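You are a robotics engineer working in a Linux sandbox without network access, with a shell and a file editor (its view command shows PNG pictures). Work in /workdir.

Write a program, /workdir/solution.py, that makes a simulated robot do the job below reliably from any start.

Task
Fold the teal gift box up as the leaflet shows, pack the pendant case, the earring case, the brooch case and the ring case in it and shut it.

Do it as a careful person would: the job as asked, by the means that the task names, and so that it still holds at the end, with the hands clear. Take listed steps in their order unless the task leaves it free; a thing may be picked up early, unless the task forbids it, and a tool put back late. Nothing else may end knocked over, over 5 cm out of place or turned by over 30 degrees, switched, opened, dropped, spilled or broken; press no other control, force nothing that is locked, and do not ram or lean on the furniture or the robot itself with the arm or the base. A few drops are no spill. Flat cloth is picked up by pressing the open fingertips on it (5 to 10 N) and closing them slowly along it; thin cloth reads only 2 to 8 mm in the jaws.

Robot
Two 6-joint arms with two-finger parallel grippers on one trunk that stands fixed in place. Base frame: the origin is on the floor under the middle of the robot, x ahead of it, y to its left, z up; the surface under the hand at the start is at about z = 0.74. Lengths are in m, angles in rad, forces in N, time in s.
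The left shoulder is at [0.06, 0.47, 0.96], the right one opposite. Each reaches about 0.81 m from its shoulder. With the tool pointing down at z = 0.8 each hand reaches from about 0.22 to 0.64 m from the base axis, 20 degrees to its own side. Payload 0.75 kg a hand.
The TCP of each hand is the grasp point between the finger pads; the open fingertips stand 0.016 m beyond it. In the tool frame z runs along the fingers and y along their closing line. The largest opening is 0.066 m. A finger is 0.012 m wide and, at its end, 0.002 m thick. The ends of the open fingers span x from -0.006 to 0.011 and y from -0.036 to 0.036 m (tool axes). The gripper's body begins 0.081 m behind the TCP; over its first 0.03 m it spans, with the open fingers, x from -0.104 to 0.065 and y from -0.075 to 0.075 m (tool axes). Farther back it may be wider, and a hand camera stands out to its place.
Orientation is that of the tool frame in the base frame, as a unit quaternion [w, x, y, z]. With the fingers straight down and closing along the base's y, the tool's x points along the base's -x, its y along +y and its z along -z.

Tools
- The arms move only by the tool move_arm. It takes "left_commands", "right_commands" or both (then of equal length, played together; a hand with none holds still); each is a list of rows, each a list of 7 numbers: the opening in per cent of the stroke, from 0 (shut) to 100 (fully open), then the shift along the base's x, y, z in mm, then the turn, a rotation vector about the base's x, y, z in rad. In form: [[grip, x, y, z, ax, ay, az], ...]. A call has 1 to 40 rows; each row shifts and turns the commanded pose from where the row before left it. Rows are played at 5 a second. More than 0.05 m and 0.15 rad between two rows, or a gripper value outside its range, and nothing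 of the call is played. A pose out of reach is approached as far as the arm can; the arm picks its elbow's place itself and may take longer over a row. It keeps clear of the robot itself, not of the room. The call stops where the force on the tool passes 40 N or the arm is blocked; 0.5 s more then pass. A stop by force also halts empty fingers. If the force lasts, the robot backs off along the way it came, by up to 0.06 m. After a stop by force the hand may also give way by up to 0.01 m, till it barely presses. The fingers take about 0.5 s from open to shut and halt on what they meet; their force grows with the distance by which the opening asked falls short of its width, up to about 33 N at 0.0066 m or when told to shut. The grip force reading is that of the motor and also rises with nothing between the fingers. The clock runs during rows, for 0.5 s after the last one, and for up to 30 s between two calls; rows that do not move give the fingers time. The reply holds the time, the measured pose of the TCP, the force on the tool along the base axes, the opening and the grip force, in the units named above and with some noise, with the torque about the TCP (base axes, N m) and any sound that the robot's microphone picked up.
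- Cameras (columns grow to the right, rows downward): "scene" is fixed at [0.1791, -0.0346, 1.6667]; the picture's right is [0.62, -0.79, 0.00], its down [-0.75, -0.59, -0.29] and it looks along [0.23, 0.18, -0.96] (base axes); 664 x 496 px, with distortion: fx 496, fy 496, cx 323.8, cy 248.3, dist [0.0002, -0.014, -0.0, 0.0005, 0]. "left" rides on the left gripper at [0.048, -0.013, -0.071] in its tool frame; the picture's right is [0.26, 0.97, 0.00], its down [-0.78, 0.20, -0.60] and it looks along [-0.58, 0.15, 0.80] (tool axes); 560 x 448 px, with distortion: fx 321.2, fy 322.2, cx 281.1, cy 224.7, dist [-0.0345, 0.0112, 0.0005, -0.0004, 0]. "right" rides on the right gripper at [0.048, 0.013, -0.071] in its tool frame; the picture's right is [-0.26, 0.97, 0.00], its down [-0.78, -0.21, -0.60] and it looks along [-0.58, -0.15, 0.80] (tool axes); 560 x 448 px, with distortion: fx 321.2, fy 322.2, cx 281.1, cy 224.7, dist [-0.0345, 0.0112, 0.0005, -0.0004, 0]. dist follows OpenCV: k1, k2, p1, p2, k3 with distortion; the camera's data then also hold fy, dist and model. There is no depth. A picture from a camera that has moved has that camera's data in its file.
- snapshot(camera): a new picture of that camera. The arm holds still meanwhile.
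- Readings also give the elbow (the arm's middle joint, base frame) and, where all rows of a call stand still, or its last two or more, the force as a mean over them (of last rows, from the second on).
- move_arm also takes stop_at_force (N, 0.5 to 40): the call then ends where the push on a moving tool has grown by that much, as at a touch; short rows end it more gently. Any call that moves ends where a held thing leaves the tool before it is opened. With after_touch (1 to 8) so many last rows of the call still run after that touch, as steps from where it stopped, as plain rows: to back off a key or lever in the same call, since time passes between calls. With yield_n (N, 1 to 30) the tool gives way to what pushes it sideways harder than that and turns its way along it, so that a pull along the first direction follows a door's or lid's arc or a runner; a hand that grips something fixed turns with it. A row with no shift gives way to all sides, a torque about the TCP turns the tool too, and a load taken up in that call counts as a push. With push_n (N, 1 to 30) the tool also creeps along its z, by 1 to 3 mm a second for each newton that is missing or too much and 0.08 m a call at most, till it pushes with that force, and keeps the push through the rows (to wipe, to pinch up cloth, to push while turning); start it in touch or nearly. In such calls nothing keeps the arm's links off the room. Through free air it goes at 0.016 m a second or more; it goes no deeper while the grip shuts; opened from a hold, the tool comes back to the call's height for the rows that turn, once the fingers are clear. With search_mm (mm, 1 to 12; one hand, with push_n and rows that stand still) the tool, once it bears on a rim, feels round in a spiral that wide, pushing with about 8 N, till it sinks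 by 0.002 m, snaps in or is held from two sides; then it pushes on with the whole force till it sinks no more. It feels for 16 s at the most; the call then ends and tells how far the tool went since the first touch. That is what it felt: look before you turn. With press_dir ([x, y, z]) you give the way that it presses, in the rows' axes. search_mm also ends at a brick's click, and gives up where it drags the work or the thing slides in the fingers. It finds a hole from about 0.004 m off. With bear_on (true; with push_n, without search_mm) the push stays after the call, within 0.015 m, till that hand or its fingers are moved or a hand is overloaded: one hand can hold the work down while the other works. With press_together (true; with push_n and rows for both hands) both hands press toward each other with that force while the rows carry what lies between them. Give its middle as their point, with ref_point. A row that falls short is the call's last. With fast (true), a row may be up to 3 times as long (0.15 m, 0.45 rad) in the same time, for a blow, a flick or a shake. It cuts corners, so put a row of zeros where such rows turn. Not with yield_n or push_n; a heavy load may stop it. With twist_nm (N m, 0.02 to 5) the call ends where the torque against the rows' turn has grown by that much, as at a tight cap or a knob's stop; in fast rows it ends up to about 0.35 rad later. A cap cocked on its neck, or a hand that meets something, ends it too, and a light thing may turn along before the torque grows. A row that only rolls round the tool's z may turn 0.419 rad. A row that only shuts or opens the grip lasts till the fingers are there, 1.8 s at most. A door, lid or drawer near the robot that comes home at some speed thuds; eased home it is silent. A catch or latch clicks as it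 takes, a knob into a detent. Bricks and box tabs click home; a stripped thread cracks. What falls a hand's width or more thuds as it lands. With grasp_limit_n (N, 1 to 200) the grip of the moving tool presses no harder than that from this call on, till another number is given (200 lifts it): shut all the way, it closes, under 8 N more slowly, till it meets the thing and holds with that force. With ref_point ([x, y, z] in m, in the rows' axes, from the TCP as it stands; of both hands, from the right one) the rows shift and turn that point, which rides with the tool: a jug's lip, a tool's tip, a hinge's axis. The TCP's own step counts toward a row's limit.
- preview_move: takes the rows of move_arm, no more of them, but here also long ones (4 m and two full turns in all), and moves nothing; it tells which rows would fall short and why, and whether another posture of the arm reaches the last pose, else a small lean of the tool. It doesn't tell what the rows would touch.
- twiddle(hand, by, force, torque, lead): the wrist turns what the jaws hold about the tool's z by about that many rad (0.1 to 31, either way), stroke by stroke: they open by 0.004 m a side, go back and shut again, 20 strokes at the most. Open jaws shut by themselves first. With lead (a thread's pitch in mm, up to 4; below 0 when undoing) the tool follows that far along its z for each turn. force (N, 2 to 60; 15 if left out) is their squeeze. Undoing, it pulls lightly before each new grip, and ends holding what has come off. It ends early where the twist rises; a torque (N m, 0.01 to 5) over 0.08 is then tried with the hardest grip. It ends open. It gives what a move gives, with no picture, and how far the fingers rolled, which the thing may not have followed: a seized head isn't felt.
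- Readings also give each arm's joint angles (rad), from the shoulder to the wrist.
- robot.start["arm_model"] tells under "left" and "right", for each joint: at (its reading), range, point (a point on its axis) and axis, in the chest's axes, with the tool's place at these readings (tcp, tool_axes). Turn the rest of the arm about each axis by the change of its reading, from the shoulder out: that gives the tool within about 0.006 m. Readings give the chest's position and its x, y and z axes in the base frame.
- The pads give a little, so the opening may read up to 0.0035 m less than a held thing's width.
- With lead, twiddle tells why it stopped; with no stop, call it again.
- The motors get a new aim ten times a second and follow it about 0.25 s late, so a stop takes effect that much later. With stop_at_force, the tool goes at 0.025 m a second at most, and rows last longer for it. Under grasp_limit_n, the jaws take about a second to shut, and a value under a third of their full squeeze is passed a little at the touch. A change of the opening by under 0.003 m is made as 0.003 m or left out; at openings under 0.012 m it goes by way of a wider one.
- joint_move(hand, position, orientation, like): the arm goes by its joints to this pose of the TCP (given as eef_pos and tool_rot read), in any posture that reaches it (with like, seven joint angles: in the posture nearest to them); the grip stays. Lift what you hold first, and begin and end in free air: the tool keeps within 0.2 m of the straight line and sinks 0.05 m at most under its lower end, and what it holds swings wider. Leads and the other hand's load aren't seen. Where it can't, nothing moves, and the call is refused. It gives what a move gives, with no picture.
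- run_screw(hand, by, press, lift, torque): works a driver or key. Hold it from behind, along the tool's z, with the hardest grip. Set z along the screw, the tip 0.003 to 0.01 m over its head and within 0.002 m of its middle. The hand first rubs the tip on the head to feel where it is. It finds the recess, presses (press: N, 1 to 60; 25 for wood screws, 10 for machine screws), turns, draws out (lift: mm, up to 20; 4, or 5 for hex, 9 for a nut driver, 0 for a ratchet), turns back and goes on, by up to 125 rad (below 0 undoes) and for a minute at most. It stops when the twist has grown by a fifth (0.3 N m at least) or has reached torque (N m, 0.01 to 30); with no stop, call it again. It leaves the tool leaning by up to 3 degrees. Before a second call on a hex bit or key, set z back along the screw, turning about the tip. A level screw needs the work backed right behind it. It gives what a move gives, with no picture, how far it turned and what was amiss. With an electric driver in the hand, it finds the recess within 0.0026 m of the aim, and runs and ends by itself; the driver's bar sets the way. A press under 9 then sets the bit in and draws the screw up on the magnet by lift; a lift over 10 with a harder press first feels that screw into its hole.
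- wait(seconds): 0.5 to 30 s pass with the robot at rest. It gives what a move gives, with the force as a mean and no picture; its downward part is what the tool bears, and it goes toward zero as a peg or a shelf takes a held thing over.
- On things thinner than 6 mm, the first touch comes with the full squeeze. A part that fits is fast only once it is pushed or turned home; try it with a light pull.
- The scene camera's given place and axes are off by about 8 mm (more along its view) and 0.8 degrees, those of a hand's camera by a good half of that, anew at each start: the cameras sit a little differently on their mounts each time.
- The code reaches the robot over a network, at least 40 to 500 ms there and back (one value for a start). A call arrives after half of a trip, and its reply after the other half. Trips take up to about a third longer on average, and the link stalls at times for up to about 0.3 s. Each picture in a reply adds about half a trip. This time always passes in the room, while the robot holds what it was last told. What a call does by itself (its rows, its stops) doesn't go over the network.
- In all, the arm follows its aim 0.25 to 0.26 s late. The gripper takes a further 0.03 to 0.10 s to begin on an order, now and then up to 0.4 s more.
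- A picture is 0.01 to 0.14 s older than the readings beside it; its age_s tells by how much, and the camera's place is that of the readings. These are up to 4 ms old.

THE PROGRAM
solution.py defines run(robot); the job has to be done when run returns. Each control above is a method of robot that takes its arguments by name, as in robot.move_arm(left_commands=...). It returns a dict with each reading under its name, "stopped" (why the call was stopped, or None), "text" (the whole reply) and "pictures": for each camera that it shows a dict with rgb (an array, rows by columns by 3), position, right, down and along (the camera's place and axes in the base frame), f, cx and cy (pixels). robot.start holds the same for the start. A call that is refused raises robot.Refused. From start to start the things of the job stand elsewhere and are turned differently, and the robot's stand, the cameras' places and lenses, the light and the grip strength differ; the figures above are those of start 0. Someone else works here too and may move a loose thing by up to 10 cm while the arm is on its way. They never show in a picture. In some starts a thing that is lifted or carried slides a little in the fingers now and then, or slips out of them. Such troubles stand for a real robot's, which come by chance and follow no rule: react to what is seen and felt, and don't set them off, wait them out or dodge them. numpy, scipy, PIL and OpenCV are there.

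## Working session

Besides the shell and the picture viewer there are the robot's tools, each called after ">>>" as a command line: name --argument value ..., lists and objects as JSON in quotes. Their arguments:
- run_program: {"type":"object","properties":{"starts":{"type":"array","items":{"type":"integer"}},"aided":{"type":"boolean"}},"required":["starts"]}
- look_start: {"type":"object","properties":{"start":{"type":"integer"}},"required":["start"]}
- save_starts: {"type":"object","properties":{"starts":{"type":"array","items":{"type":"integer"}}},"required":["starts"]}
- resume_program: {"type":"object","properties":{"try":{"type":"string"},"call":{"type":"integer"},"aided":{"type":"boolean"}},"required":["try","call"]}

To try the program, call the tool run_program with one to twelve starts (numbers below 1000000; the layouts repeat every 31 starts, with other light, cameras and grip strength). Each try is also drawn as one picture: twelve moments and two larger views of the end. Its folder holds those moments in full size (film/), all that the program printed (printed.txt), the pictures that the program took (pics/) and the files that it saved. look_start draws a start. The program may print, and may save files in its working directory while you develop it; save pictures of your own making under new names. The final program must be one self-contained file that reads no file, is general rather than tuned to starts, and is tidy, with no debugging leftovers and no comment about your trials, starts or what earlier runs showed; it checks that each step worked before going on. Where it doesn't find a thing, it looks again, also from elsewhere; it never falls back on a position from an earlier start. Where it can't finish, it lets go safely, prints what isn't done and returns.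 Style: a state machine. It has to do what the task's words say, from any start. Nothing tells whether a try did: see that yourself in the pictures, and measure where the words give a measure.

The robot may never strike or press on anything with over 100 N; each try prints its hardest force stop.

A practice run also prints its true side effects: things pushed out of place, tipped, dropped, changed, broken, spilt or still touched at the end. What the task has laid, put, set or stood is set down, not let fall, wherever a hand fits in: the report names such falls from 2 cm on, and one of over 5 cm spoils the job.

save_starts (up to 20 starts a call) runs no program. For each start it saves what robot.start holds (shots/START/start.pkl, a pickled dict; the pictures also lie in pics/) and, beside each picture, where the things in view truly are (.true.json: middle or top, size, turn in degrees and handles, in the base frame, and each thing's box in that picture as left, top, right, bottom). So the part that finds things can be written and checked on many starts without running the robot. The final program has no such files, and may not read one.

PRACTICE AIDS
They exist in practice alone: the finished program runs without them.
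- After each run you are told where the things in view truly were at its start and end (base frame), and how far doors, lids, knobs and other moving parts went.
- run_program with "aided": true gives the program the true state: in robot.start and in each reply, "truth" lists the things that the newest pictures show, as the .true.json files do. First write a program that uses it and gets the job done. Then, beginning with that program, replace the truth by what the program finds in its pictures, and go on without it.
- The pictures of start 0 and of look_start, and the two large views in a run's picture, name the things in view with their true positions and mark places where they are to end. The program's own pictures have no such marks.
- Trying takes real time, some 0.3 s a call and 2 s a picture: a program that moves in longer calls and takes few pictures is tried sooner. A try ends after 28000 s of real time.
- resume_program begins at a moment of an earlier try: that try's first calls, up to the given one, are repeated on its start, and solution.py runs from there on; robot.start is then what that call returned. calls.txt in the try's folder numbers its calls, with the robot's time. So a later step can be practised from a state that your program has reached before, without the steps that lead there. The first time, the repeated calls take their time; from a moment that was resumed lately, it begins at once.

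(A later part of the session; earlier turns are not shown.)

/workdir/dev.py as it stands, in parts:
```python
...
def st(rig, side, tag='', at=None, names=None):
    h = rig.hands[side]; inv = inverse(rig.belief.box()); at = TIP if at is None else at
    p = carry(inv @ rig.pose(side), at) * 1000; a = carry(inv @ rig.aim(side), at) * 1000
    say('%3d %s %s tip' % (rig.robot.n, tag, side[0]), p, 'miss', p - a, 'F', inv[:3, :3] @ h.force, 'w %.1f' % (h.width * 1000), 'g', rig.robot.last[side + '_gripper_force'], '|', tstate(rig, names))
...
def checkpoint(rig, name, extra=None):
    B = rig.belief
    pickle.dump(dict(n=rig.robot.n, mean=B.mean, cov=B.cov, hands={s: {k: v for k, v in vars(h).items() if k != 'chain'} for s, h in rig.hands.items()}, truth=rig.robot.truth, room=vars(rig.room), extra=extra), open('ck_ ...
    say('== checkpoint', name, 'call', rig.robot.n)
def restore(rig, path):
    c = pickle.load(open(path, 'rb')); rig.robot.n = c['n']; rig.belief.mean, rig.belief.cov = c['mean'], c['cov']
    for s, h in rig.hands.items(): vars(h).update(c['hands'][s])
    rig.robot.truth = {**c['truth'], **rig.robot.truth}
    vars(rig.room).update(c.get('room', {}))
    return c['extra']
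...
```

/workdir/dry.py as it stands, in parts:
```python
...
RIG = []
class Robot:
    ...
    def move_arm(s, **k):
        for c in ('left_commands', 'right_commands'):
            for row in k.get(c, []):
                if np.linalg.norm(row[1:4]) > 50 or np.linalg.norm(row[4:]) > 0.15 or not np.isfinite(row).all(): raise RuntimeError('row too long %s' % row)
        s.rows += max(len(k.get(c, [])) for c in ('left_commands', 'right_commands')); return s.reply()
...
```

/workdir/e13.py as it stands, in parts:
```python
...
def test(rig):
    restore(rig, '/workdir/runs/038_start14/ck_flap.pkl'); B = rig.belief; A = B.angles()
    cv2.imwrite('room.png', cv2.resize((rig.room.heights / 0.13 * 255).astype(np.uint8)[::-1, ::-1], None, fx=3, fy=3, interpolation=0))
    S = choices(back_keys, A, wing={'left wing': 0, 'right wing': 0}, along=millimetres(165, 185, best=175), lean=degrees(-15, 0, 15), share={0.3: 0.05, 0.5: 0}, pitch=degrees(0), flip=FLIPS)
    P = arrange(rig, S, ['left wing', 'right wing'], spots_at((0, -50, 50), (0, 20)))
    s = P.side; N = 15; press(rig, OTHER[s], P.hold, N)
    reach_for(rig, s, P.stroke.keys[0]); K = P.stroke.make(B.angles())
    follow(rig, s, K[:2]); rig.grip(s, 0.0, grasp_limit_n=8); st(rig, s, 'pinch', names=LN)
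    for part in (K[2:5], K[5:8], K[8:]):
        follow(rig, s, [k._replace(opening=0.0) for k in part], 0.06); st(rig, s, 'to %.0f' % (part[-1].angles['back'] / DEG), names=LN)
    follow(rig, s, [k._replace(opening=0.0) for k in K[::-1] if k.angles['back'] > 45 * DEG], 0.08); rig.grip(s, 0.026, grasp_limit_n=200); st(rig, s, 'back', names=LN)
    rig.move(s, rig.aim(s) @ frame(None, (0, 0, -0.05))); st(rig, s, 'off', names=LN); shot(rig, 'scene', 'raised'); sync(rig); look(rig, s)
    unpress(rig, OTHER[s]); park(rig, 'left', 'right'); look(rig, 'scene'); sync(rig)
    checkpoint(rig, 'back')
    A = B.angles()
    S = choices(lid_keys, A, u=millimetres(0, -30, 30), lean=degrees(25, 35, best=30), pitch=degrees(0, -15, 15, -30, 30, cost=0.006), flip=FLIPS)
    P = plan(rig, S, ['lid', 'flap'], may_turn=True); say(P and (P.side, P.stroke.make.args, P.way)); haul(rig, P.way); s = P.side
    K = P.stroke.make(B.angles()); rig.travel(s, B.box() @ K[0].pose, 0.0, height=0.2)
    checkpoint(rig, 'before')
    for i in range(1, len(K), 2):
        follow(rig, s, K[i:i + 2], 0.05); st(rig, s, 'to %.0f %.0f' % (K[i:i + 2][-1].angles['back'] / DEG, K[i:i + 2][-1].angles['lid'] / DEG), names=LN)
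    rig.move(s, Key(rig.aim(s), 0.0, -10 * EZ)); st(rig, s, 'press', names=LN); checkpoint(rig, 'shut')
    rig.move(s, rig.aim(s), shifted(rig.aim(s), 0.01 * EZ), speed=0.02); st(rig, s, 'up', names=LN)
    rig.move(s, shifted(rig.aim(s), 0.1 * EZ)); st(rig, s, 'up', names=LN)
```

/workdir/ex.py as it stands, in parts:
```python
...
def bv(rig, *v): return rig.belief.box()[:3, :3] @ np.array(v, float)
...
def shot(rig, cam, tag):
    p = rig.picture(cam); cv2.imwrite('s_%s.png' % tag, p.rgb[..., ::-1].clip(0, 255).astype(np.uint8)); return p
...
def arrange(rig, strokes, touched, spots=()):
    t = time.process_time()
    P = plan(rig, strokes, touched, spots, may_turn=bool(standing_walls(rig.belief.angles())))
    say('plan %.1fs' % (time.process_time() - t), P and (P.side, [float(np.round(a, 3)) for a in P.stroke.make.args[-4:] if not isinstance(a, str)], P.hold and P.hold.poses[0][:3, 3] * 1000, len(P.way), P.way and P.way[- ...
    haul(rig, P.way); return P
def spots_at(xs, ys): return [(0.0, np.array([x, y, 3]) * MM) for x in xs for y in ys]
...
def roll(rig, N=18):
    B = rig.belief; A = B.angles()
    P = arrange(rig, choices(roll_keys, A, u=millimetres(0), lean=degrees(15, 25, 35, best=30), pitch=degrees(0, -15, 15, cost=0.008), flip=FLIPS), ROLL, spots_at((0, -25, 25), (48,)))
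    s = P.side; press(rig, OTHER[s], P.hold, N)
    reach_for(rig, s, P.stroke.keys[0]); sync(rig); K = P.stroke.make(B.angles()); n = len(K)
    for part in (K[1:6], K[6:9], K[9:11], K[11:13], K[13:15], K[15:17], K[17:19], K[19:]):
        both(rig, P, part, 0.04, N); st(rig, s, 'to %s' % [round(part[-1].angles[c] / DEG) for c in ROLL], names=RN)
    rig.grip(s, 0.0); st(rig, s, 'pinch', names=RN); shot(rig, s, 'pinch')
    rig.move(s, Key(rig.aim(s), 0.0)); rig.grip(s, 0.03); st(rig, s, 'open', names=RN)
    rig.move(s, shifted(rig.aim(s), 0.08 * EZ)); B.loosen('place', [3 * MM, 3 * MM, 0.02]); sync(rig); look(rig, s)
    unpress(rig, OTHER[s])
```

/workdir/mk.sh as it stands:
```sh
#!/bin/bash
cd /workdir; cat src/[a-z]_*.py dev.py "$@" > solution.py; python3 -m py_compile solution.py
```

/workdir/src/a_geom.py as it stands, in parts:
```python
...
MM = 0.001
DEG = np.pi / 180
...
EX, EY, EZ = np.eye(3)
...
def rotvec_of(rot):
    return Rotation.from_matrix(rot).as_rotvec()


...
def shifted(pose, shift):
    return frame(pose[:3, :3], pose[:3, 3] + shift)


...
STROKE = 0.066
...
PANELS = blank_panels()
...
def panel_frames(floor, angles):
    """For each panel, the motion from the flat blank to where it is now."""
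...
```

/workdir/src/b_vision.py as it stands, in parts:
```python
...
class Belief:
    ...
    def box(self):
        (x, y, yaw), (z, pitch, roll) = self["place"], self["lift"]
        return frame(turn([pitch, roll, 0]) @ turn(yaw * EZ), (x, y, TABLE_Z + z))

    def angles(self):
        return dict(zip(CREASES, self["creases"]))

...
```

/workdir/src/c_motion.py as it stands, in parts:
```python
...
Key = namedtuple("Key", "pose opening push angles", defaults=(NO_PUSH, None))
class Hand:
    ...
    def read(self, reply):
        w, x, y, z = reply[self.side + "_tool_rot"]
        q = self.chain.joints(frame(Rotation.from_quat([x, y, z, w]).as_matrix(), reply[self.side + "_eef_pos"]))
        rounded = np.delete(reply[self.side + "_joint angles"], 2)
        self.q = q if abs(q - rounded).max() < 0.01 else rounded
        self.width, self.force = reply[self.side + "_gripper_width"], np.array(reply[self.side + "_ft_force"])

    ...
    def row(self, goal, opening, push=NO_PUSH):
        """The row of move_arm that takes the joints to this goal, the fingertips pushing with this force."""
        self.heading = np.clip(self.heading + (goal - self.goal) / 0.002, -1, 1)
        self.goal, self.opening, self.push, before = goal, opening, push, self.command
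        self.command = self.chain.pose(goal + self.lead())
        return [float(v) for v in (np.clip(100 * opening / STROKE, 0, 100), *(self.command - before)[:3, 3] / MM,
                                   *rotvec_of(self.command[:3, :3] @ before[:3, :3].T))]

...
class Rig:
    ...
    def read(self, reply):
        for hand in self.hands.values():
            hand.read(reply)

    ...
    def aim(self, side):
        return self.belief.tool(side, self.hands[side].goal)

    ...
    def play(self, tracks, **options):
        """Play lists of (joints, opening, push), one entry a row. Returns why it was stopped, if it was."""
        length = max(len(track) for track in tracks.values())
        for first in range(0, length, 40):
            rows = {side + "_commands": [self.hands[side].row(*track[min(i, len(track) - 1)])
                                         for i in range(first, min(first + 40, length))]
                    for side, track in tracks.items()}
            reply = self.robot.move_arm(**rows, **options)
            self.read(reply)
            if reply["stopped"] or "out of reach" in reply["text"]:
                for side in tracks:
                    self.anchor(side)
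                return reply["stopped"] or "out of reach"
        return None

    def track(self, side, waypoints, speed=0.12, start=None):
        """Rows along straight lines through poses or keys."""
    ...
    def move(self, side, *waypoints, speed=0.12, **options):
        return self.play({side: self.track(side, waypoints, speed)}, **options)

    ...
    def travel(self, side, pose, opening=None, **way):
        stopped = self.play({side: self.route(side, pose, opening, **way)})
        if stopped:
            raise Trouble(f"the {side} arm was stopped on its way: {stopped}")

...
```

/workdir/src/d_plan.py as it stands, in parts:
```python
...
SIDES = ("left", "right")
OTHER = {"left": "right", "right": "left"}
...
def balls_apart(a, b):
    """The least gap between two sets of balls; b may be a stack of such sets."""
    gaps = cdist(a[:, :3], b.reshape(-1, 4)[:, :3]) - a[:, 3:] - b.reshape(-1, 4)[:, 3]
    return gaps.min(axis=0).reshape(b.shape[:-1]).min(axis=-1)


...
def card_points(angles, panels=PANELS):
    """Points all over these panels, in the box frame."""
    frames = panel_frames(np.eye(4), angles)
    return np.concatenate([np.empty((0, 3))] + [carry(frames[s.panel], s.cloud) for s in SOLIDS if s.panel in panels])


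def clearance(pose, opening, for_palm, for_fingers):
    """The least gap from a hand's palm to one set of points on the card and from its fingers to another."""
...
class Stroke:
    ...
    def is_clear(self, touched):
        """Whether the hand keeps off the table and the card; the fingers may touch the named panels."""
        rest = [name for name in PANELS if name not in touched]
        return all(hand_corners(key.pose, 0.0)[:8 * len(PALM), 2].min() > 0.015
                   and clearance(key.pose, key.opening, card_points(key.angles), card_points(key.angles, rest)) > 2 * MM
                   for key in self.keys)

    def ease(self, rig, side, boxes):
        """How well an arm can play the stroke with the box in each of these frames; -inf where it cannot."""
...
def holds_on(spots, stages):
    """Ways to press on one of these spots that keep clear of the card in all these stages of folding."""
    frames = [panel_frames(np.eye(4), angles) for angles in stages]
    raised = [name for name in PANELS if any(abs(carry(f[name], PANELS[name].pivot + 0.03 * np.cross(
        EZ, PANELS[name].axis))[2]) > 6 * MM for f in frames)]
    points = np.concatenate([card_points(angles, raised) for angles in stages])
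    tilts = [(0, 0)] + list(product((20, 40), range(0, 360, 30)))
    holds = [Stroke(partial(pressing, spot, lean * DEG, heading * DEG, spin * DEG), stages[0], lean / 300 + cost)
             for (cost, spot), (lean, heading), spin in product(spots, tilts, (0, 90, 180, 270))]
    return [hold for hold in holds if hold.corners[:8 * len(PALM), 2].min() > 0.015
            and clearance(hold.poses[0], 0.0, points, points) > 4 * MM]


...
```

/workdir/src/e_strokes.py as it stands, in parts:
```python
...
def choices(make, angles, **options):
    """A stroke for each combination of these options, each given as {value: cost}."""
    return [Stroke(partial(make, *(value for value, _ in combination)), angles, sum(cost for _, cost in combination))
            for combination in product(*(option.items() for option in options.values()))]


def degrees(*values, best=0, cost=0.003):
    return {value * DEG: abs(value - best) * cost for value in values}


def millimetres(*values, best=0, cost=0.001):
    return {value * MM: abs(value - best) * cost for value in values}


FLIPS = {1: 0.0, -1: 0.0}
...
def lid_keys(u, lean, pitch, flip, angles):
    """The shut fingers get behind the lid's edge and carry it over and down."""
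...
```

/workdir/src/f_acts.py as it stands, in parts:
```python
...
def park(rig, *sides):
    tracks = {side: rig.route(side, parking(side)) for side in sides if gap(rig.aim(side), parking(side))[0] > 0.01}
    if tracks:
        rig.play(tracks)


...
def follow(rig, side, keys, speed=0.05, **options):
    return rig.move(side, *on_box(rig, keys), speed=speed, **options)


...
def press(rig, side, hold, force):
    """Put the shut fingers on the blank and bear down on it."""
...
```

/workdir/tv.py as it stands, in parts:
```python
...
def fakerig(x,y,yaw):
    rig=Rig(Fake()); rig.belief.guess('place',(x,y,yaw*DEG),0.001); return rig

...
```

```bash
cd /workdir && cat > t.py <<'EOF'
from tv import *
c = pickle.load(open('/workdir/runs/038_start14/ck_flap.pkl','rb'))
rig = fakerig(0,0,0); rig.belief.mean, rig.belief.cov = c['mean'], c['cov']; vars(rig.room).update(c['room']); B=rig.belief; A=B.angles()
print({k: round(v/DEG) for k,v in A.items()})
S = choices(back_keys, A, wing={'left wing': 0, 'right wing': 0}, along=millimetres(165, 185, best=175), lean=degrees(-15, 0, 15), share={0.3: 0.05, 0.5: 0}, pitch=degrees(0), flip=FLIPS)
rest=[n for n in PANELS if 'wing' not in n]
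for s in S[:24]:
    print(np.round(s.make.args[1:],2), np.array([clearance(k.pose,k.opening,card_points(k.angles),card_points(k.angles,rest)) for k in s.keys])*1000)
EOF
python3 t.py
```

```text
{'front': 89, 'top': 81, 'inner': 98, 'back': 0, 'lid': 0, 'flap': 89, 'right side': 88, 'right front ear': 90, 'right back ear': 81, 'right wing': 90, 'left side': 88, 'left front ear': 90, 'left back ear': 81, 'left wing': 90}
[ 0.16 -0.26  0.3   0.    1.  ] [18.5   9.67  8.38  8.28 -5.94 -7.75 -8.03]
[ 0.16 -0.26  0.3   0.   -1.  ] [18.5   9.67  8.38  6.04 -7.45 -7.75 -8.03]
[ 0.16 -0.26  0.5   0.    1.  ] [18.5  10.    9.14  7.76  8.37  2.46 -7.59]
[ 0.16 -0.26  0.5   0.   -1.  ] [18.5  10.    9.14  8.24  3.7  -2.23 -7.59]
[0.16 0.   0.3  0.   1.  ] [18.5  11.72 10.9   8.54  8.24  3.41 -7.72]
[ 0.16  0.    0.3   0.   -1.  ] [18.5  11.72 10.9   8.54  6.98 -1.27 -7.72]
[0.16 0.   0.5  0.   1.  ] [18.5  11.77 11.32  9.97  8.15  7.77  8.15]
[ 0.16  0.    0.5   0.   -1.  ] [18.5  11.96 11.32  9.97  8.15  8.25  3.47]
[0.16 0.26 0.3  0.   1.  ] [18.5  11.54 12.31 11.01  8.69  7.71  4.37]
[ 0.16  0.26  0.3   0.   -1.  ] [18.5  11.52 12.31 11.01  8.69  8.2  -0.32]
[0.16 0.26 0.5  0.   1.  ] [18.5  11.57 11.55 11.78 10.72  9.94  8.11]
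[ 0.16  0.26  0.5   0.   -1.  ] [18.5  11.57 11.33 11.94 10.72  9.94  8.11]
[ 0.18 -0.26  0.3   0.    1.  ] [18.5  10.42  9.36  0.92 -8.54 -8.47 -8.52]
[ 0.18 -0.26  0.3   0.   -1.  ] [18.5  10.42  8.92 -2.96 -8.54 -8.47 -8.52]
[ 0.18 -0.26  0.5   0.    1.  ] [18.5  10.69  9.99  7.68 -0.8  -5.12 -8.5 ]
[ 0.18 -0.26  0.5   0.   -1.  ] [18.5  10.69  9.99  3.9  -4.69 -8.64 -8.5 ]
[0.18 0.   0.3  0.   1.  ] [18.5  10.94 11.1   9.49  1.6  -4.43 -8.48]
[ 0.18  0.    0.3   0.   -1.  ] [18.5  10.98 11.39  9.49 -2.27 -8.33 -8.48]
[0.18 0.   0.5  0.   1.  ] [18.5  11.4  10.64 10.66  9.16  7.51 -0.97]
[ 0.18  0.    0.5   0.   -1.  ] [18.5  11.4  11.3  10.66  7.93  3.73 -4.86]
[0.18 0.26 0.3  0.   1.  ] [18.5  11.47 12.41 11.01  9.62  8.18 -3.73]
[ 0.18  0.26  0.3   0.   -1.  ] [18.5  11.47 12.29 11.47  9.62  4.41 -7.63]
[0.18 0.26 0.5  0.   1.  ] [18.5  11.16 11.89 11.36 11.22 10.64  9.12]
[ 0.18  0.26  0.5   0.   -1.  ] [18.5  11.16 11.89 11.36 11.25 10.64  7.77]
```

View /tmp/dry/room.png

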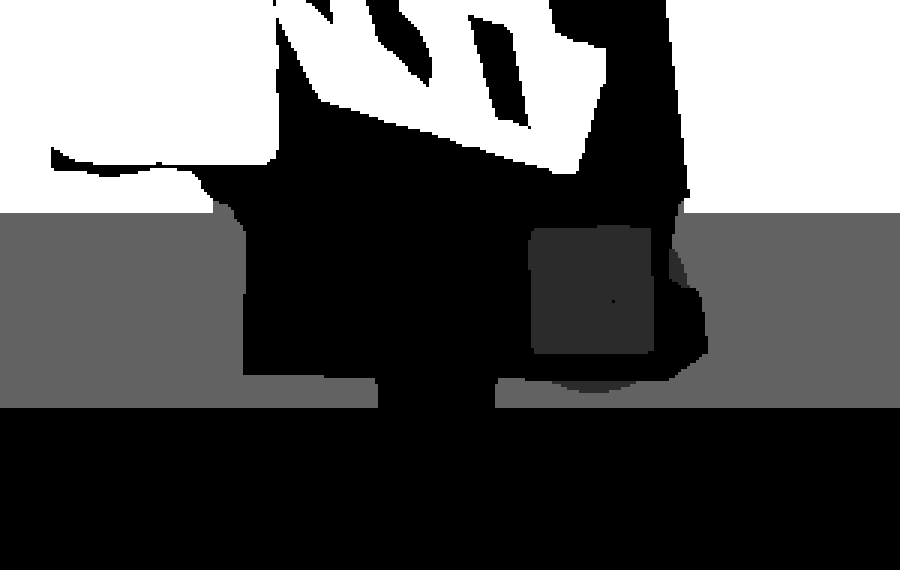

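```bash
cd /workdir && cat >> t.py <<'EOF'
S=[s for s in S if s.is_clear(['left wing','right wing'])]; print(len(S))
H=holds_on(spots_at((0,-50,50),(-20,0,20)),[k.angles for k in S[0].keys]); print(len(H))
from collections import Counter
print(Counter((tuple(np.round(h.make.args[0]*1000)[:2]), round(h.make.args[1]/DEG)) for h in H))
fit=np.array([balls_apart(s.balls, np.array([h.balls for h in H])) for s in S]); print(fit.max(1)*1000)
for side in SIDES: print(side, [float(s.ease(rig,side,B.box()[None])[0].round(2)) for s in S])
EOF
python3 t.py | tail -8
```

```text
[0.18 0.26 0.5  0.   1.  ] [18.5  11.16 11.89 11.36 11.22 10.64  9.12]
[ 0.18  0.26  0.5   0.   -1.  ] [18.5  11.16 11.89 11.36 11.25 10.64  7.77]
14
34
Counter({((np.float64(0.0), np.float64(0.0)), 20): 7, ((np.float64(0.0), np.float64(-20.0)), 20): 5, ((np.float64(0.0), np.float64(-20.0)), 0): 3, ((np.float64(-50.0), np.float64(-20.0)), 20): 3, ((np.float64(50.0), np.float64(-20.0)), 20): 3, ((np.float64(-50.0), np.float64(0.0)), 20): 2, ((np.float64(50.0), np.float64(-20.0)), 40): 2, ((np.float64(50.0), np.float64(0.0)), 20): 2, ((np.float64(0.0), np.float64(20.0)), 20): 1, ((np.float64(-50.0), np.float64(-20.0)), 0): 1, ((np.float64(-50.0), np.float64(-20.0)), 40): 1, ((np.float64(-50.0), np.float64(0.0)), 40): 1, ((np.float64(-50.0), np.float64(20.0)), 20): 1, ((np.float64(50.0), np.float64(-20.0)), 0): 1, ((np.float64(50.0), np.float64(20.0)), 20): 1})
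[ -4.26   0.72  -0.67 -18.09 -14.55  -2.36   2.19  -4.24   0.74  -0.65 -18.07 -14.53  -2.34   2.21]
left [-inf, -inf, -inf, -inf, -inf, -inf, -inf, -inf, -inf, -inf, -inf, -inf, -inf, -inf]
right [0.14, 0.1, 0.22, 0.28, 0.27, 0.24, 0.23, -inf, -inf, -inf, -inf, -inf, -inf, -inf]
```

```bash
cd /workdir && python3 - <<'EOF'
s=open('e13.py').read()
s=s.replace("along=millimetres(165, 185, best=175), lean=degrees(-15, 0, 15), share={0.3: 0.05, 0.5: 0}, pitch=degrees(0)","along=millimetres(155, 170, best=170), lean=degrees(0, 15), share={0.3: 0.05, 0.5: 0}, pitch=degrees(0, -14, 14)")
s=s.replace("spots_at((0, -50, 50), (0, 20))","spots_at((0, -25, 25, -50, 50), (-10, 10))").replace("N = 15","N = 20")
open('e13.py','w').write(s)
EOF
./mk.sh ex.py e13.py && python3 dry.py 14 100000 | grep -E "plan|Error|File|rows|\('" | cut -c1-250
```

```text
**rows, **options)
  File "solution.py", line 1427, in call
  File "/workdir/dry.py", line 20, in move_arm
    if np.linalg.norm(row[1:4]) > 50 or np.linalg.norm(row[4:]) > 0.15 or not np.isfinite(row).all(): raise RuntimeError('row too long %s' % row)
RuntimeError: row too long [45.45454545454545, 6.103454879652692, -4.247620975140157, 49.99943446977573, -0.030731474792821102, -0.036755548392243466, 0.0015396694400674545]
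plan 13.8s ('left', [0.0, 0.5, -0.244, -1.0], array([  2.3, -13.9,  18.4]), 5, array([375.1, -12.7, -25.5]))
  File "solution.py", line 1467, in run
  File "solution.py", line 1557, in test
  File "solution.py", line 1503, in arrange
  File "solution.py", line 1397, in haul
  File "solution.py", line 1340, in follow
  File "solution.py", line 770, in move
  File "solution.py", line 743, in play
    reply = self.robot.move_arm(**rows, **options)
  File "solution.py", line 1427, in call
  File "/workdir/dry.py", line 20, in move_arm
    if np.linalg.norm(row[1:4]) > 50 or np.linalg.norm(row[4:]) > 0.15 or not np.isfinite(row).all(): raise RuntimeError('row too long %s' % row)
RuntimeError: row too long [45.45454545454545, 6.103454879652692, -4.247620975140157, 49.99943446977573, -0.030731474792821102, -0.036755548392243466, 0.0015396694400674545]
rows 54
```

```bash
cd /workdir && sed -n 1395,1398p solution.py; cat > /tmp/dbg.py <<'EOF'
import re
s=open('/workdir/dry.py').read()
s=s.replace("raise RuntimeError('row too long %s' % row)","print(c, np.round(k[c],2), [h.goal.round(2).tolist() for h in RIG[-1].hands.values()]); raise RuntimeError('row too long %s' % row)")
exec(s)
EOF
PYTHONPATH=. python3 /tmp/dbg.py 14 10 | head -20
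```

```text
            rig.grip(side, FORK, grasp_limit_n=200)
            belief.guess("place", way[span - 2], [4 * MM, 4 * MM, 0.04])
            follow(rig, side, keys[:1], 0.1)
        else:Traceback (most recent call last):
  File "/tmp/dbg.py", line 4, in <module>
    exec(s)
    ~~~~^^^
  File "<string>", line 2, in <module>
  File "/workdir/lib.py", line 1, in <module>
    import numpy as np, cv2, json, pickle
ModuleNotFoundError: No module named 'cv2'
```

```bash
cd /workdir && cp /tmp/dbg.py dbg.py && python3 dbg.py 14 10 | head -20
```

```text
left_commands [[45.5  6.1 -4.2 50.  -0.  -0.   0. ]
 [45.5  0.2  0.9 19.5  0.  -0.   0. ]] [[0.72, 1.1, 0.64, 0.34, 1.19, 2.1], [0.23, -0.16, 2.28, -0.06, 1.01, -0.05]]
^^^^^^^^^^^^^^^^^^^^^^^^^^^^^^^^^^
  File "solution.py", line 770, in move
    return self.play({side: self.track(side, waypoints, speed)}, **options)
           ~~~~~~~~~^^^^^^^^^^^^^^^^^^^^^^^^^^^^^^^^^^^^^^^^^^^^^^^^^^^^^^^
  File "solution.py", line 743, in play
    reply = self.robot.move_arm(**rows, **options)
  File "solution.py", line 1427, in call
    r = f(**kw); s.note(r)
  File "<string>", line 20, in move_arm
RuntimeError: row too long [45.45454545454545, 6.103454879652692, -4.247620975140157, 49.99943446977573, -0.030731474792821102, -0.036755548392243466, 0.0015396694400674545]

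0674545]


rows 54
```

```bash
cd /workdir && rm dbg.py && python3 - <<'EOF'
s=open('src/c_motion.py').read()
old=s[s.index("        length = max(len(track) for track in tracks.values())"):s.index("            self.read(reply)\n            if reply[\"stopped\"]")]
new='''        length = max(len(track) for track in tracks.values())
        rows = np.reshape([[self.hands[side].row(*track[min(i, len(track) - 1)]) for side, track in tracks.items()]
                           for i in range(length)], (length, len(tracks), 7))
        shifts, turns = (np.linalg.norm(part, axis=2).max(axis=1) for part in (rows[..., 1:4], rows[..., 4:]))
        parts = np.maximum(shifts // 48, turns // 0.145).astype(int) + 1
        rows[..., 1:] /= parts[:, None, None]
        rows = np.repeat(rows, parts, axis=0)
        for first in range(0, len(rows), 40):
            reply = self.robot.move_arm(**{side + "_commands": rows[first:first + 40, i].tolist()
                                           for i, side in enumerate(tracks)}, **options)
'''
s=s.replace(old,new)
s=s.replace('''        return [float(v) for v in (np.clip(100 * opening / STROKE, 0, 100), *(self.command - before)[:3, 3] / MM,
                                   *rotvec_of(self.command[:3, :3] @ before[:3, :3].T))]''','''        return np.r_[np.clip(100 * opening / STROKE, 0, 100), (self.command - before)[:3, 3] / MM,
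                     rotvec_of(self.command[:3, :3] @ before[:3, :3].T)]''')
open('src/c_motion.py','w').write(s)
EOF
./mk.sh ex.py e13.py && python3 dry.py 14 100000 | grep -E "plan|Error|File|rows|\('" | cut -c1-250
```

```text
plan 13.8s ('left', [0.0, 0.5, -0.244, -1.0], array([  2.3, -13.9,  18.4]), 5, array([375.1, -12.7, -25.5]))
('left', (-0.03, 0.4363323129985824, -0.2617993877991494, 1), [])
rows 301
```

>>> resume_program --try "038_start14" --call 370 --aided true

```text
start 14: the program ran to its end; ended at 960 s after 48 calls; force stops 0; side effects: none; picture: runs/039_start14/film.png
truly, at the start (base frame, m): teal gift box middle [0.374, 0.113, 0.741], turned -55.0 degrees; pendant case middle [0.412, -0.235, 0.752], turned 6.0 degrees; teal gift box inside top [0.376, 0.114, 0.743], turned -55.0 degrees; earring case middle [0.494, -0.232, 0.752], turned -4.0 degrees; brooch case middle [0.409, -0.155, 0.752], turned -1.0 degrees; ring case middle [0.491, -0.152, 0.752], turned 10.0 degrees; order tray middle [0.451, -0.193, 0.744], turned 2.0 degrees; polishing cloth middle [0.458, -0.447, 0.756], its own corners [[0.374, -0.413, 0.741], [0.354, -0.495, 0.742], [0.524, -0.445, 0.741], [0.495, -0.322, 0.741]], 32% lying open; teal gift box front wall middle [0.303, 0.063, 0.741], turned to -0.0 degrees (shut 90.0, open 0.0); teal gift box wall top middle [0.284, 0.05, 0.741], turned to -0.0 degrees (shut 90.0, open 0.0); teal gift box inner wall middle [0.265, 0.037, 0.741], turned to 0.0 degrees (shut 90.0, open 0.0); teal gift box left front ear middle [0.241, 0.15, 0.741], turned to -0.0 degrees (shut 90.0, open 0.0); teal gift box left side middle [0.313, 0.2, 0.741], turned to 0.0 degrees (shut 90.0, open 0.0); teal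 gift box right front ear middle [0.363, -0.025, 0.741], turned to -0.0 degrees (shut 90.0, open 0.0); teal gift box right side middle [0.435, 0.026, 0.741], turned to 0.0 degrees (shut 90.0, open 0.0); teal gift box back wall middle [0.445, 0.163, 0.741], turned to -0.0 degrees (shut 90.0, open 0.0)
truly, at the end (base frame, m): teal gift box middle [0.361, -0.047, 0.741], turned -19.0 degrees; pendant case middle [0.422, -0.27, 0.752], turned 12.0 degrees; teal gift box inside top [0.361, -0.045, 0.743], turned -19.0 degrees; earring case middle [0.503, -0.258, 0.752], turned 2.0 degrees; brooch case middle [0.411, -0.191, 0.752], turned 5.0 degrees; ring case middle [0.492, -0.18, 0.752], turned 16.0 degrees; teal gift box wall top middle [0.34, -0.107, 0.782], turned to 80.5 degrees (shut 90.0, open 0.0); teal gift box left side middle [0.278, -0.018, 0.762], turned to 88.3 degrees (shut 90.0, open 0.0); teal gift box left back ear middle [0.321, 0.037, 0.762], turned to 82.3 degrees (shut 90.0, open 0.0); teal gift box inner wall middle [0.341, -0.103, 0.763], turned to 98.4 degrees (shut 90.0, open 0.0); teal gift box front wall middle [0.339, -0.11, 0.762], turned to 89.3 degrees (shut 90.0, open 0.0); teal gift box left lid wing middle [0.327, 0.117, 0.813], turned to 77.3 degrees (shut 90.0, open 0.0); teal gift box back wall middle [0.388, 0.032, 0.753], turned to 34.7 degrees (shut 90.0, open 0.0); teal gift box lid middle [0.409, 0.095, 0.8], turned to 0.2 degrees (shut 90.0, open 0.0); teal gift box right back ear middle [0.443, -0.005, 0.762], turned to 82.3 degrees (shut 90.0, open 0.0); teal gift box right side middle [0.443, -0.075, 0.762], turned to 88.3 degrees (shut 90.0, open 0.0)
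truly, parts that move: teal gift box front wall turns from 90 (shut) to 0 (open) degrees: -0 at the start, -0 to 89.6 on the way, 89.3 at the end; teal gift box wall top turns from 90 (shut) to 0 (open) degrees: -0 at the start, -0 to 82 on the way, 80.5 at the end; teal gift box inner wall turns from 90 (shut) to 0 (open) degrees: 0 at the start, 0 to 98.6 on the way, 98.4 at the end; teal gift box left front ear turns from 90 (shut) to 0 (open) degrees: -0 at the start, -0 to 89.5 on the way, 89.5 at the end; teal gift box left side turns from 90 (shut) to 0 (open) degrees: 0 at the start, 0 to 88.5 on the way, 88.3 at the end; teal gift box right front ear turns from 90 (shut) to 0 (open) degrees: -0 at the start, -0 to -0 on the way, -0 at the end; teal gift box right side turns from 90 (shut) to 0 (open) degrees: 0 at the start, 0 to 88.5 on the way, 88.3 at the end; teal gift box back wall turns from 90 (shut) to 0 (open) degrees: -0 at the start, -0.3 to 88.1 on the way, 34.7 at the end
```

```bash
cd /workdir && ./L 200
```

```text
/workdir/runs/039_start14/
plan 13.7s ('left', [0.0, 0.5, -0.244, -1.0], array([  2.3, -13.9,  18.4]), 5, array([375.1, -12.7, -25.5]))
373  look l 95/105 435 -47 y24.8 | box 437 -43 742 y25 t0 Ls 88 Rs 88 LF 90? RF 90? LB 81 RB 81 fr 89 top 80 in 98 Lw 90? Rw 90 flap 85?
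379  look l 105/116 401 -30 y-5.4 | box 404 -28 742 y-5 t0 Ls 88 Rs 88 LF 90? RF 90? LB 81 RB 81 fr 89 top 80 in 98 Lw 90? Rw 90 flap 85?
381  look l 48/52 402 -31 y-5.3 | box 404 -28 742 y-5 t0 Ls 88 Rs 88 LF 90? RF 90? LB 81 RB 81 fr 89 top 80 in 98 Lw 90 Rw 90? flap 85?
387  look l 54/57 371 -13 y-25.4 | box 372 -10 742 y-25 t0 Ls 88 Rs 88 LF 90? RF 90? LB 81 RB 81 fr 89 top 80 in 98 Lw 90 Rw 90? flap 85?
392  look l 68/70 374 -11 y-25.4 | box 374 -8 741 y-25 t0 Ls 88 Rs 88 LF 90? RF 90? LB 81 RB 81 fr 89 top 80 in 98 Lw 90 Rw 90? flap 85?
394 pinch l tip [-82.2 166.4  15.5] miss [-0.3 -3.4 -0.8] F [-6.8  2.   5.6] w 2.2 g 18.7 | box 374 -8 741 y-25 t0 LB 81 RB 81 bk 0 lid -0 Lw 78 Rw 90? flap 85?
395 to 30 l tip [-84.3 144.8  62. ] miss [-2.4 -3.3 -4.5] F [-2.6  2.4 -4.2] w 2.8 g 8.4 | box 374 -7 741 y-25 t0 LB 81 RB 81 bk 28 lid 2 Lw 77 Rw 90? flap 85?
396 to 61 l tip [-85.8 102.3  92.8] miss [-3.9 -1.6 -6. ] F [-1.6  5.2 -5.7] w 3.4 g 10.5 | box 374 -7 741 y-25 t0 LB 86 RB 86 bk 59 lid 0 Lw 77 Rw 90? flap 85?
397 to 91 l tip [-85.   52.8  98.2] miss [-3.   3.3 -6.1] F [-4.9 10.1 -1.3] w 4.2 g 9.3 | box 374 -7 741 y-25 t0 LB 89 RB 89 bk 88 lid -2 Lw 80 Rw 90? flap 85?
399 back l tip [-83.5 118.   91.9] miss [-1.5 -2.5  1.1] F [ 4.  -4.4 -1.5] w 26.6 g 0.1 | box 374 -7 741 y-25 t0 LB 82 RB 82 bk 36 lid 0 Lw 77 Rw 90? flap 85?
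400 off l tip [-95.3  97.7 135.9] miss [-1.3 -2.   1.3] F [ 0.1  1.6 -3.3] w 26.6 g 0.0 | box 374 -7 741 y-25 t0 LB 82 RB 82 bk 36 lid 0? Lw 77 Rw 90? flap 85
402  look l 43/52 374 -10 y-25.3 | box 374 -7 741 y-25 t0 Ls 88 Rs 88 LF 90? RF 90? LB 82 RB 82? fr 89 top 80 in 98 bk 36 lid 0 Lw 77 Rw 90? flap 85
405  look s 329/359 375 -10 y-25.2 | box 374 -7 741 y-25 t0 Ls 88? Rs 88? LF 90? RF 90? LB 82 RB 82? fr 89 top 80 in 98? bk 36? Lw 77 Rw 90? flap 85
== checkpoint back call 405
('left', (-0.03, 0.4363323129985824, -0.2617993877991494, 1), [])
== checkpoint before call 406
407 to 36 0 l tip [-33.7 201.1  78.9] miss [-3.7 -1.6 -1.3] F [-2.6  0.6  1.9] w 0.0 g 22.3 | box 374 -7 741 y-25 t0 LB 82 RB 82 bk 36 lid 0 Lw 77 Rw 90 flap 85
408 to 55 6 l tip [-31.8 147.7 128.5] miss [-1.8 -3.9  1.7] F [-0.4  0.4 -3.4] w 0.0 g 23.2 | box 366 -36 741 y-22 t0 LB 83 RB 83 bk 40 lid 1 Lw 77 Rw 90 flap 85
409 to 75 12 l tip [-31.7  81.4 149.6] miss [-1.7 -5.2  1.5] F [-5.   2.9  1. ] w 0.0 g 22.6 | box 362 -45 741 y-20 t0 LB 86 RB 86 bk 55 lid 4 Lw 77 Rw 90 flap 108
410 to 85 27 l tip [-32.4  28.9 142.5] miss [-2.4 -4.3 -0.5] F [-4.7  2.5 -0. ] w 0.0 g 22.6 | box 361 -47 741 y-19 t0 LB 82 RB 82 bk 35 lid 0 Lw 77 Rw 90 flap 85
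411 to 85 51 l tip [-33.9  -8.8 117.7] miss [-3.9 -4.  -1.3] F [-4.4  3.1 -0.4] w 0.0 g 22.6 | box 361 -47 741 y-19 t0 LB 82 RB 82 bk 35 lid 0 Lw 77 Rw 90? flap 85
412 to 85 75 l tip [-32.7 -31.2  79.3] miss [-2.7 -1.7 -2.1] F [-6.1  5.1 -0.4] w 0.0 g 22.5 | box 361 -47 741 y-19 t0 LB 82 RB 82 bk 35 lid 0 Lw 77 Rw 90? flap 85?
413 to 87 81 l tip [-32.5 -37.   65.1] miss [-2.5 -1.7 -1.9] F [-5.2  5.3  0.6] w 0.0 g 22.6 | box 361 -47 741 y-19 t0 LB 82 RB 82 bk 35 lid 0 Lw 77 Rw 90? flap 85?
414 to 89 87 l tip [-34.6 -40.7  49.7] miss [-4.6 -1.6 -2.4] F [-5.1  4.8  1.4] w 0.0 g 22.8 | box 361 -47 741 y-19 t0 LB 82 RB 82 bk 35 lid 0 Lw 77 Rw 90? flap 85?
415 to 90 90 l tip [-33.7 -41.6  42.7] miss [-3.7 -1.4 -1.8] F [-4.6  3.7  1.2] w 0.0 g 22.1 | box 361 -47 741 y-19 t0 LB 82 RB 82 bk 35 lid 0 Lw 77 Rw 90? flap 85?
416 press l tip [-35.2 -40.8  33.5] miss [ -5.2  -0.6 -11. ] F [-3.8  3.3  0.5] w 0.0 g 22.9 | box 361 -47 741 y-19 t0 LB 82 RB 82 bk 35 lid 0 Lw 77 Rw 90? flap 85?
== checkpoint shut call 416
417 up l tip [-32.6 -42.7  54.3] miss [-2.6 -2.5 -0.2] F [ 1.1 -0.8 -3.5] w 0.0 g 22.6 | box 361 -47 741 y-19 t0 LB 82 RB 82 bk 35 lid 0 Lw 77 Rw 90? flap 85?
418 up l tip [-33.9 -42.4 155. ] miss [-3.9 -2.3  0.5] F [ 0.   0.4 -3. ] w 0.0 g 22.6 | box 361 -47 741 y-19 t0 LB 82 RB 82 bk 35 lid 0 Lw 77 Rw 90? flap 85?
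```

```bash
cd /workdir && cat > e14.py <<'EOF'
LN = ('bk', 'lid', 'Lw', 'Rw', 'flap', 'LB', 'RB', 'fr', 'top')
def part_keys(n, *a): return lid_keys(*a)[:n]
def test(rig):
    restore(rig, '/workdir/runs/039_start14/ck_back.pkl'); B = rig.belief; A = B.angles()
    S = choices(partial(part_keys, 9), A, u=millimetres(0, -30, 30), lean=degrees(25, 35, best=30), pitch=degrees(0, -15, 15, -30, 30, cost=0.006), flip=FLIPS)
    P = arrange(rig, S, ['lid', 'flap'], spots_at((0, -25, 25), (-20, 0))); s = P.side; o = OTHER[s]
    press(rig, o, P.hold, 15)
    K = lid_keys(*P.stroke.make.args[1:], B.angles()); rig.travel(s, B.box() @ K[0].pose, 0.0, height=0.2)
    for i, j in ((1, 4), (4, 6), (6, 8), (8, 9), (9, 11), (11, 12), (12, 13), (13, 14), (14, 15), (15, 16), (16, 17), (17, 18)):
        follow(rig, s, K[i:j], 0.05); st(rig, s, 'to %.0f %.0f' % (K[j - 1].angles['back'] / DEG, K[j - 1].angles['lid'] / DEG), names=LN)
        if j == 9:
            rig.move(o, rig.aim(o), shifted(rig.aim(o), bv(rig, 0, -0.01, 0.06)), shifted(rig.aim(o), bv(rig, 0, -0.07, 0.08))); st(rig, s, 'left', names=LN); park(rig, o); checkpoint(rig, 'half', K)
    rig.move(s, Key(rig.aim(s), 0.0, -10 * EZ)); st(rig, s, 'press', names=LN); checkpoint(rig, 'shut'); shot(rig, 'scene', 'pressed')
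    rig.move(s, rig.aim(s), shifted(rig.aim(s), 0.01 * EZ), speed=0.02); st(rig, s, 'up', names=LN)
    rig.move(s, shifted(rig.aim(s), 0.1 * EZ)); st(rig, s, 'up', names=LN)
EOF
./mk.sh ex.py e14.py && python3 dry.py 14 100000 | grep -E "plan|Error|File|rows|\('" | cut -c1-250
```

```text
    pickle.dump(dict(n=rig.robot.n, mean=B.mean, cov=B.cov, hands={s: {k: v for k, v in vars(h).items() if k != 'chain'} for s, h in rig.hands.items()}, truth=rig.robot.truth, room=vars(rig.room), extra=extra), open('ck_%s.pkl' % name, 'wb'))
_pickle.PicklingError: Can't pickle <class '__main__.Key'>: attribute lookup Key on __main__ failed
plan 1.1s ('left', [-0.03, 0.436, 0.0, 1.0], array([25. , -4.5, 18.4]), 0, [])
  File "solution.py", line 1471, in run
  File "solution.py", line 1567, in test
  File "solution.py", line 1460, in checkpoint
    pickle.dump(dict(n=rig.robot.n, mean=B.mean, cov=B.cov, hands={s: {k: v for k, v in vars(h).items() if k != 'chain'} for s, h in rig.hands.items()}, truth=rig.robot.truth, room=vars(rig.room), extra=extra), open('ck_%s.pkl' % name, 'wb'))
_pickle.PicklingError: Can't pickle <class '__main__.Key'>: attribute lookup Key on __main__ failed
rows 118
```

```bash
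cd /workdir && sed -i "s/checkpoint(rig, 'half', K)/checkpoint(rig, 'half', [tuple(k) for k in K])/" e14.py && ./mk.sh ex.py e14.py && python3 dry.py 14 100000 | grep -E "plan|Error|File|rows|\('" | cut -c1-250
```

```text
plan 1.1s ('left', [-0.03, 0.436, 0.0, 1.0], array([25. , -4.5, 18.4]), 0, [])
rows 150
```

>>> resume_program --try "039_start14" --call 405 --aided true

```text
start 14: the program ran to its end; ended at 980 s after 21 calls; force stops 0; side effects: set box lid is still touched; picture: runs/040_start14/film.png
truly, at the start (base frame, m): teal gift box middle [0.374, 0.113, 0.741], turned -55.0 degrees; pendant case middle [0.412, -0.235, 0.752], turned 6.0 degrees; teal gift box inside top [0.376, 0.114, 0.743], turned -55.0 degrees; earring case middle [0.494, -0.232, 0.752], turned -4.0 degrees; brooch case middle [0.409, -0.155, 0.752], turned -1.0 degrees; ring case middle [0.491, -0.152, 0.752], turned 10.0 degrees; order tray middle [0.451, -0.193, 0.744], turned 2.0 degrees; polishing cloth middle [0.458, -0.447, 0.756], its own corners [[0.374, -0.413, 0.741], [0.354, -0.495, 0.742], [0.524, -0.445, 0.741], [0.495, -0.322, 0.741]], 32% lying open; teal gift box front wall middle [0.303, 0.063, 0.741], turned to -0.0 degrees (shut 90.0, open 0.0); teal gift box wall top middle [0.284, 0.05, 0.741], turned to -0.0 degrees (shut 90.0, open 0.0); teal gift box inner wall middle [0.265, 0.037, 0.741], turned to 0.0 degrees (shut 90.0, open 0.0); teal gift box left front ear middle [0.241, 0.15, 0.741], turned to -0.0 degrees (shut 90.0, open 0.0); teal gift box left side middle [0.313, 0.2, 0.741], turned to 0.0 degrees (shut 90.0, open 0.0); teal gift box right front ear middle [0.363, -0.025, 0.741], turned to -0.0 degrees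 (shut 90.0, open 0.0); teal gift box right side middle [0.435, 0.026, 0.741], turned to 0.0 degrees (shut 90.0, open 0.0); teal gift box back wall middle [0.445, 0.163, 0.741], turned to -0.0 degrees (shut 90.0, open 0.0)
truly, at the end (base frame, m): teal gift box middle [0.329, -0.108, 0.771], turned 12.0 degrees; pendant case middle [0.429, -0.285, 0.752], turned 15.0 degrees; teal gift box inside top [0.329, -0.107, 0.773], turned 12.0 degrees; earring case middle [0.509, -0.27, 0.752], turned 5.0 degrees; brooch case middle [0.414, -0.206, 0.752], turned 8.0 degrees; ring case middle [0.494, -0.192, 0.752], turned 19.0 degrees; teal gift box lid middle [0.32, -0.061, 0.9], turned to 14.5 degrees (shut 90.0, open 0.0); teal gift box right lid wing middle [0.403, -0.059, 0.9], turned to 89.7 degrees (shut 90.0, open 0.0); teal gift box lid flap middle [0.325, -0.09, 0.958], turned to 84.7 degrees (shut 90.0, open 0.0); teal gift box back wall middle [0.317, -0.049, 0.82], turned to 61.9 degrees (shut 90.0, open 0.0); teal gift box right back ear middle [0.382, -0.047, 0.818], turned to 86.6 degrees (shut 90.0, open 0.0); teal gift box left lid wing middle [0.239, -0.093, 0.9], turned to 77.3 degrees (shut 90.0, open 0.0); teal gift box left back ear middle [0.256, -0.073, 0.818], turned to 86.6 degrees (shut 90.0, open 0.0); teal gift box right side middle [0.416, -0.099, 0.789], turned to 88.3 degrees (shut 90.0, open 0.0); teal gift box left side middle [0.246, -0.134, 0.789], turned to 88.3 degrees (shut 90.0, open 0.0); teal gift box wall top middle [0.344, -0.181, 0.779], turned to 80.4 degrees (shut 90.0, open 0.0)
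truly, parts that move: teal gift box front wall turns from 90 (shut) to 0 (open) degrees: -0 at the start, -0 to 89.3 on the way, 89.3 at the end; teal gift box wall top turns from 90 (shut) to 0 (open) degrees: -0 at the start, -0 to 80.5 on the way, 80.4 at the end; teal gift box inner wall turns from 90 (shut) to 0 (open) degrees: 0 at the start, 0 to 98.4 on the way, 98.4 at the end; teal gift box left front ear turns from 90 (shut) to 0 (open) degrees: -0 at the start, -0 to -0 on the way, -0 at the end; teal gift box left side turns from 90 (shut) to 0 (open) degrees: 0 at the start, 0 to 88.4 on the way, 88.3 at the end; teal gift box right front ear turns from 90 (shut) to 0 (open) degrees: -0 at the start, -0 to -0 on the way, -0 at the end; teal gift box right side turns from 90 (shut) to 0 (open) degrees: 0 at the start, 0 to 88.3 on the way, 88.3 at the end; teal gift box back wall turns from 90 (shut) to 0 (open) degrees: -0 at the start, -0.1 to 90.7 on the way, 61.9 at the end
```

```bash
cd /workdir && ./L 200
```

```text
/workdir/runs/040_start14/
plan 1.0s ('left', [-0.03, 0.436, 0.0, 1.0], array([25. , -4.5, 18.4]), 0, [])
409 to 45 3 l tip [-29.1 174.6 109.2] miss [ 0.9 -4.2  4.1] F [-1.9  1.4 -3.4] w 0.0 g 22.9 | box 375 -6 741 y-25 t0 LB 85 RB 85 fr 89 top 80 bk 48 lid 2 Lw 77 Rw 90? flap 85
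410 to 65 9 l tip [-30.3 114.4 142.9] miss [-0.3 -4.9  3.1] F [-0.7  0.9 -3.7] w 0.0 g 22.5 | box 375 -6 741 y-25 t0 LB 87 RB 87 fr 89 top 80 bk 70 lid 5 Lw 77 Rw 90? flap 85
411 to 85 15 l tip [-33.3  51.4 147.1] miss [-3.3 -3.3 -0.2] F [-4.9  3.2  0.7] w 0.0 g 21.9 | box 375 -6 741 y-25 t0 LB 90 RB 90 fr 89 top 80 bk 91 lid 9 Lw 77 Rw 90 flap 85
412 to 85 27 l tip [-31.8  31.4 141.3] miss [-1.8 -1.4 -0.4] F [-6.4  4.8  0.4] w 0.0 g 22.8 | box 375 -6 741 y-25 t0 LB 90 RB 90 fr 89 top 80 bk 91 lid 20 Lw 77 Rw 90 flap 85
413 left l tip [-32.2  29.5 141.6] miss [-2.2 -3.4 -0.1] F [-6.4  2.1 -0.1] w 0.0 g 22.9 | box 345 -66 744 y-4 t2 LB 90? RB 88 fr 89 top 80 bk 72 lid 9 Lw 77 Rw 90 flap 85
== checkpoint half call 414
415 to 85 51 l tip [-32.8  -9.  117.1] miss [-2.8 -4.  -0.5] F [-7.1  4.3  0.4] w 0.0 g 22.2 | box 338 -77 741 y3 t0 LB 89 RB 89 fr 89? top 80 bk 85 lid 12 Lw 77 Rw 90 flap 85
416 to 85 63 l tip [-33.  -23.2  99.5] miss [-3.  -3.9 -0.6] F [-7.2  6.6  0.7] w 0.0 g 22.9 | box 332 -86 742 y8 t0 LB 90 RB 90 fr 89? top 80 bk 89 lid 12 Lw 77 Rw 90 flap 85
417 to 85 75 l tip [-33.8 -32.5  78.3] miss [-3.8 -2.9 -1.8] F [-8.5  7.   1.5] w 0.0 g 22.2 | box 331 -93 741 y10 t0 LB 90 RB 90 fr 89? top 80 bk 91 lid 16 Lw 77 Rw 90 flap 85
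418 to 86 78 l tip [-33.7 -33.7  71.7] miss [-3.7 -1.  -1.2] F [-7.3  6.8  1. ] w 0.0 g 22.2 | box 331 -97 741 y10 t0 LB 90 RB 90 fr 89? top 80 bk 91 lid 17 Lw 77 Rw 90 flap 85
419 to 87 81 l tip [-32.2 -36.6  68.8] miss [-2.2 -1.2  3.1] F [-6.7  5.3  4.6] w 0.0 g 22.8 | box 331 -103 741 y11 t0 LB 90 RB 90 fr 89? top 80 bk 91 lid 17 Lw 77 Rw 90 flap 85
420 to 88 84 l tip [-28.5 -40.7  65.9] miss [ 1.5 -3.1  7.6] F [-5.1  5.7  5.7] w 0.0 g 23.2 | box 331 -103 741 y11 t0 LB 90 RB 90 fr 89? top 80 bk 91 lid 21 Lw 77 Rw 90 flap 85
421 to 89 87 l tip [-27.3 -43.1  63.3] miss [ 2.7 -4.  12.5] F [-5.2  3.3 10.1] w 0.0 g 22.7 | box 331 -103 741 y11 t0 LB 90 RB 90 fr 89? top 80 bk 91 lid 23 Lw 77 Rw 90 flap 85
422 to 90 90 l tip [-26.3 -44.9  59.4] miss [ 3.7 -4.7 16.2] F [-5.2  5.2 11.7] w 0.0 g 22.2 | box 331 -103 741 y11 t0 LB 89 RB 89 fr 89? top 80 bk 88 lid 29 Lw 77 Rw 90 flap 85
423 press l tip [-25.1 -46.3  57.4] miss [ 4.9 -6.1 14.2] F [-2.1  2.7 15.8] w 0.0 g 21.6 | box 331 -103 741 y11 t0 LB 90 RB 90 fr 89? top 80 bk 91 lid 28 Lw 77 Rw 90 flap 85
== checkpoint shut call 423
425 up l tip [-29.3 -44.1  60.2] miss [ 0.7 -3.9  7. ] F [ 8.2 -4.2 -1. ] w 0.0 g 22.7 | box 329 -103 741 y11 t0 LB 90 RB 90 fr 89? top 80 bk 91 lid 27 Lw 77 Rw 90 flap 85
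426 up l tip [-33.2 -42.7 147.3] miss [-3.2 -2.6 -5.9] F [-5.9  4.4 -1.5] w 0.0 g 23.0 | box 329 -108 771 y12 t26 LB 87 RB 87 fr 89? top 80 bk 62 lid 14 Lw 77 Rw 90 flap 85
```

```bash
cd /workdir && python3 - <<'EOF'
s=open('src/d_plan.py').read()
a=s.index("    frames = [panel_frames(np.eye(4), angles) for angles in stages]"); b=s.index("    tilts = [(0, 0)]")
s=s[:a]+"    points = np.concatenate([card_points(angles) for angles in stages])\n    points = points[points[:, 2] > min(spot[2] for _, spot in spots) + 3 * MM]\n"+s[b:]
open('src/d_plan.py','w').write(s)
s=open('e14.py').read()
s=s.replace("part_keys, 9)","part_keys, 11)").replace("spots_at((0, -25, 25), (-20, 0))","[(0.0, np.array([x, -62.5, 44]) * MM) for x in (0, -30, 30)]").replace("u=millimetres(0, -30, 30)","u=millimetres(0)").replace("P.hold, 15)","P.hold, 22); st(rig, o, 'hold', names=LN)")
s=s.replace("if j == 9:","if j == 11:").replace("bv(rig, 0, -0.01, 0.06)), shifted(rig.aim(o), bv(rig, 0, -0.07, 0.08))","bv(rig, 0, -0.005, 0.015)), shifted(rig.aim(o), bv(rig, 0, -0.05, 0.04))")
open('e14.py','w').write(s)
EOF
./mk.sh ex.py e14.py && python3 dry.py 14 100000 | grep -E "plan|Error|File|rows|\('" | cut -c1-250
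```

```text
  File "solution.py", line 1469, in run
  File "solution.py", line 1568, in test
  File "solution.py", line 774, in move
  File "solution.py", line 767, in track
plan 0.3s ('left', [0.0, 0.611, 0.0, 1.0], array([  4.8, -70.7,  56.9]), 0, [])
  File "solution.py", line 1469, in run
  File "solution.py", line 1568, in test
  File "solution.py", line 774, in move
  File "solution.py", line 767, in track
rows 141
```

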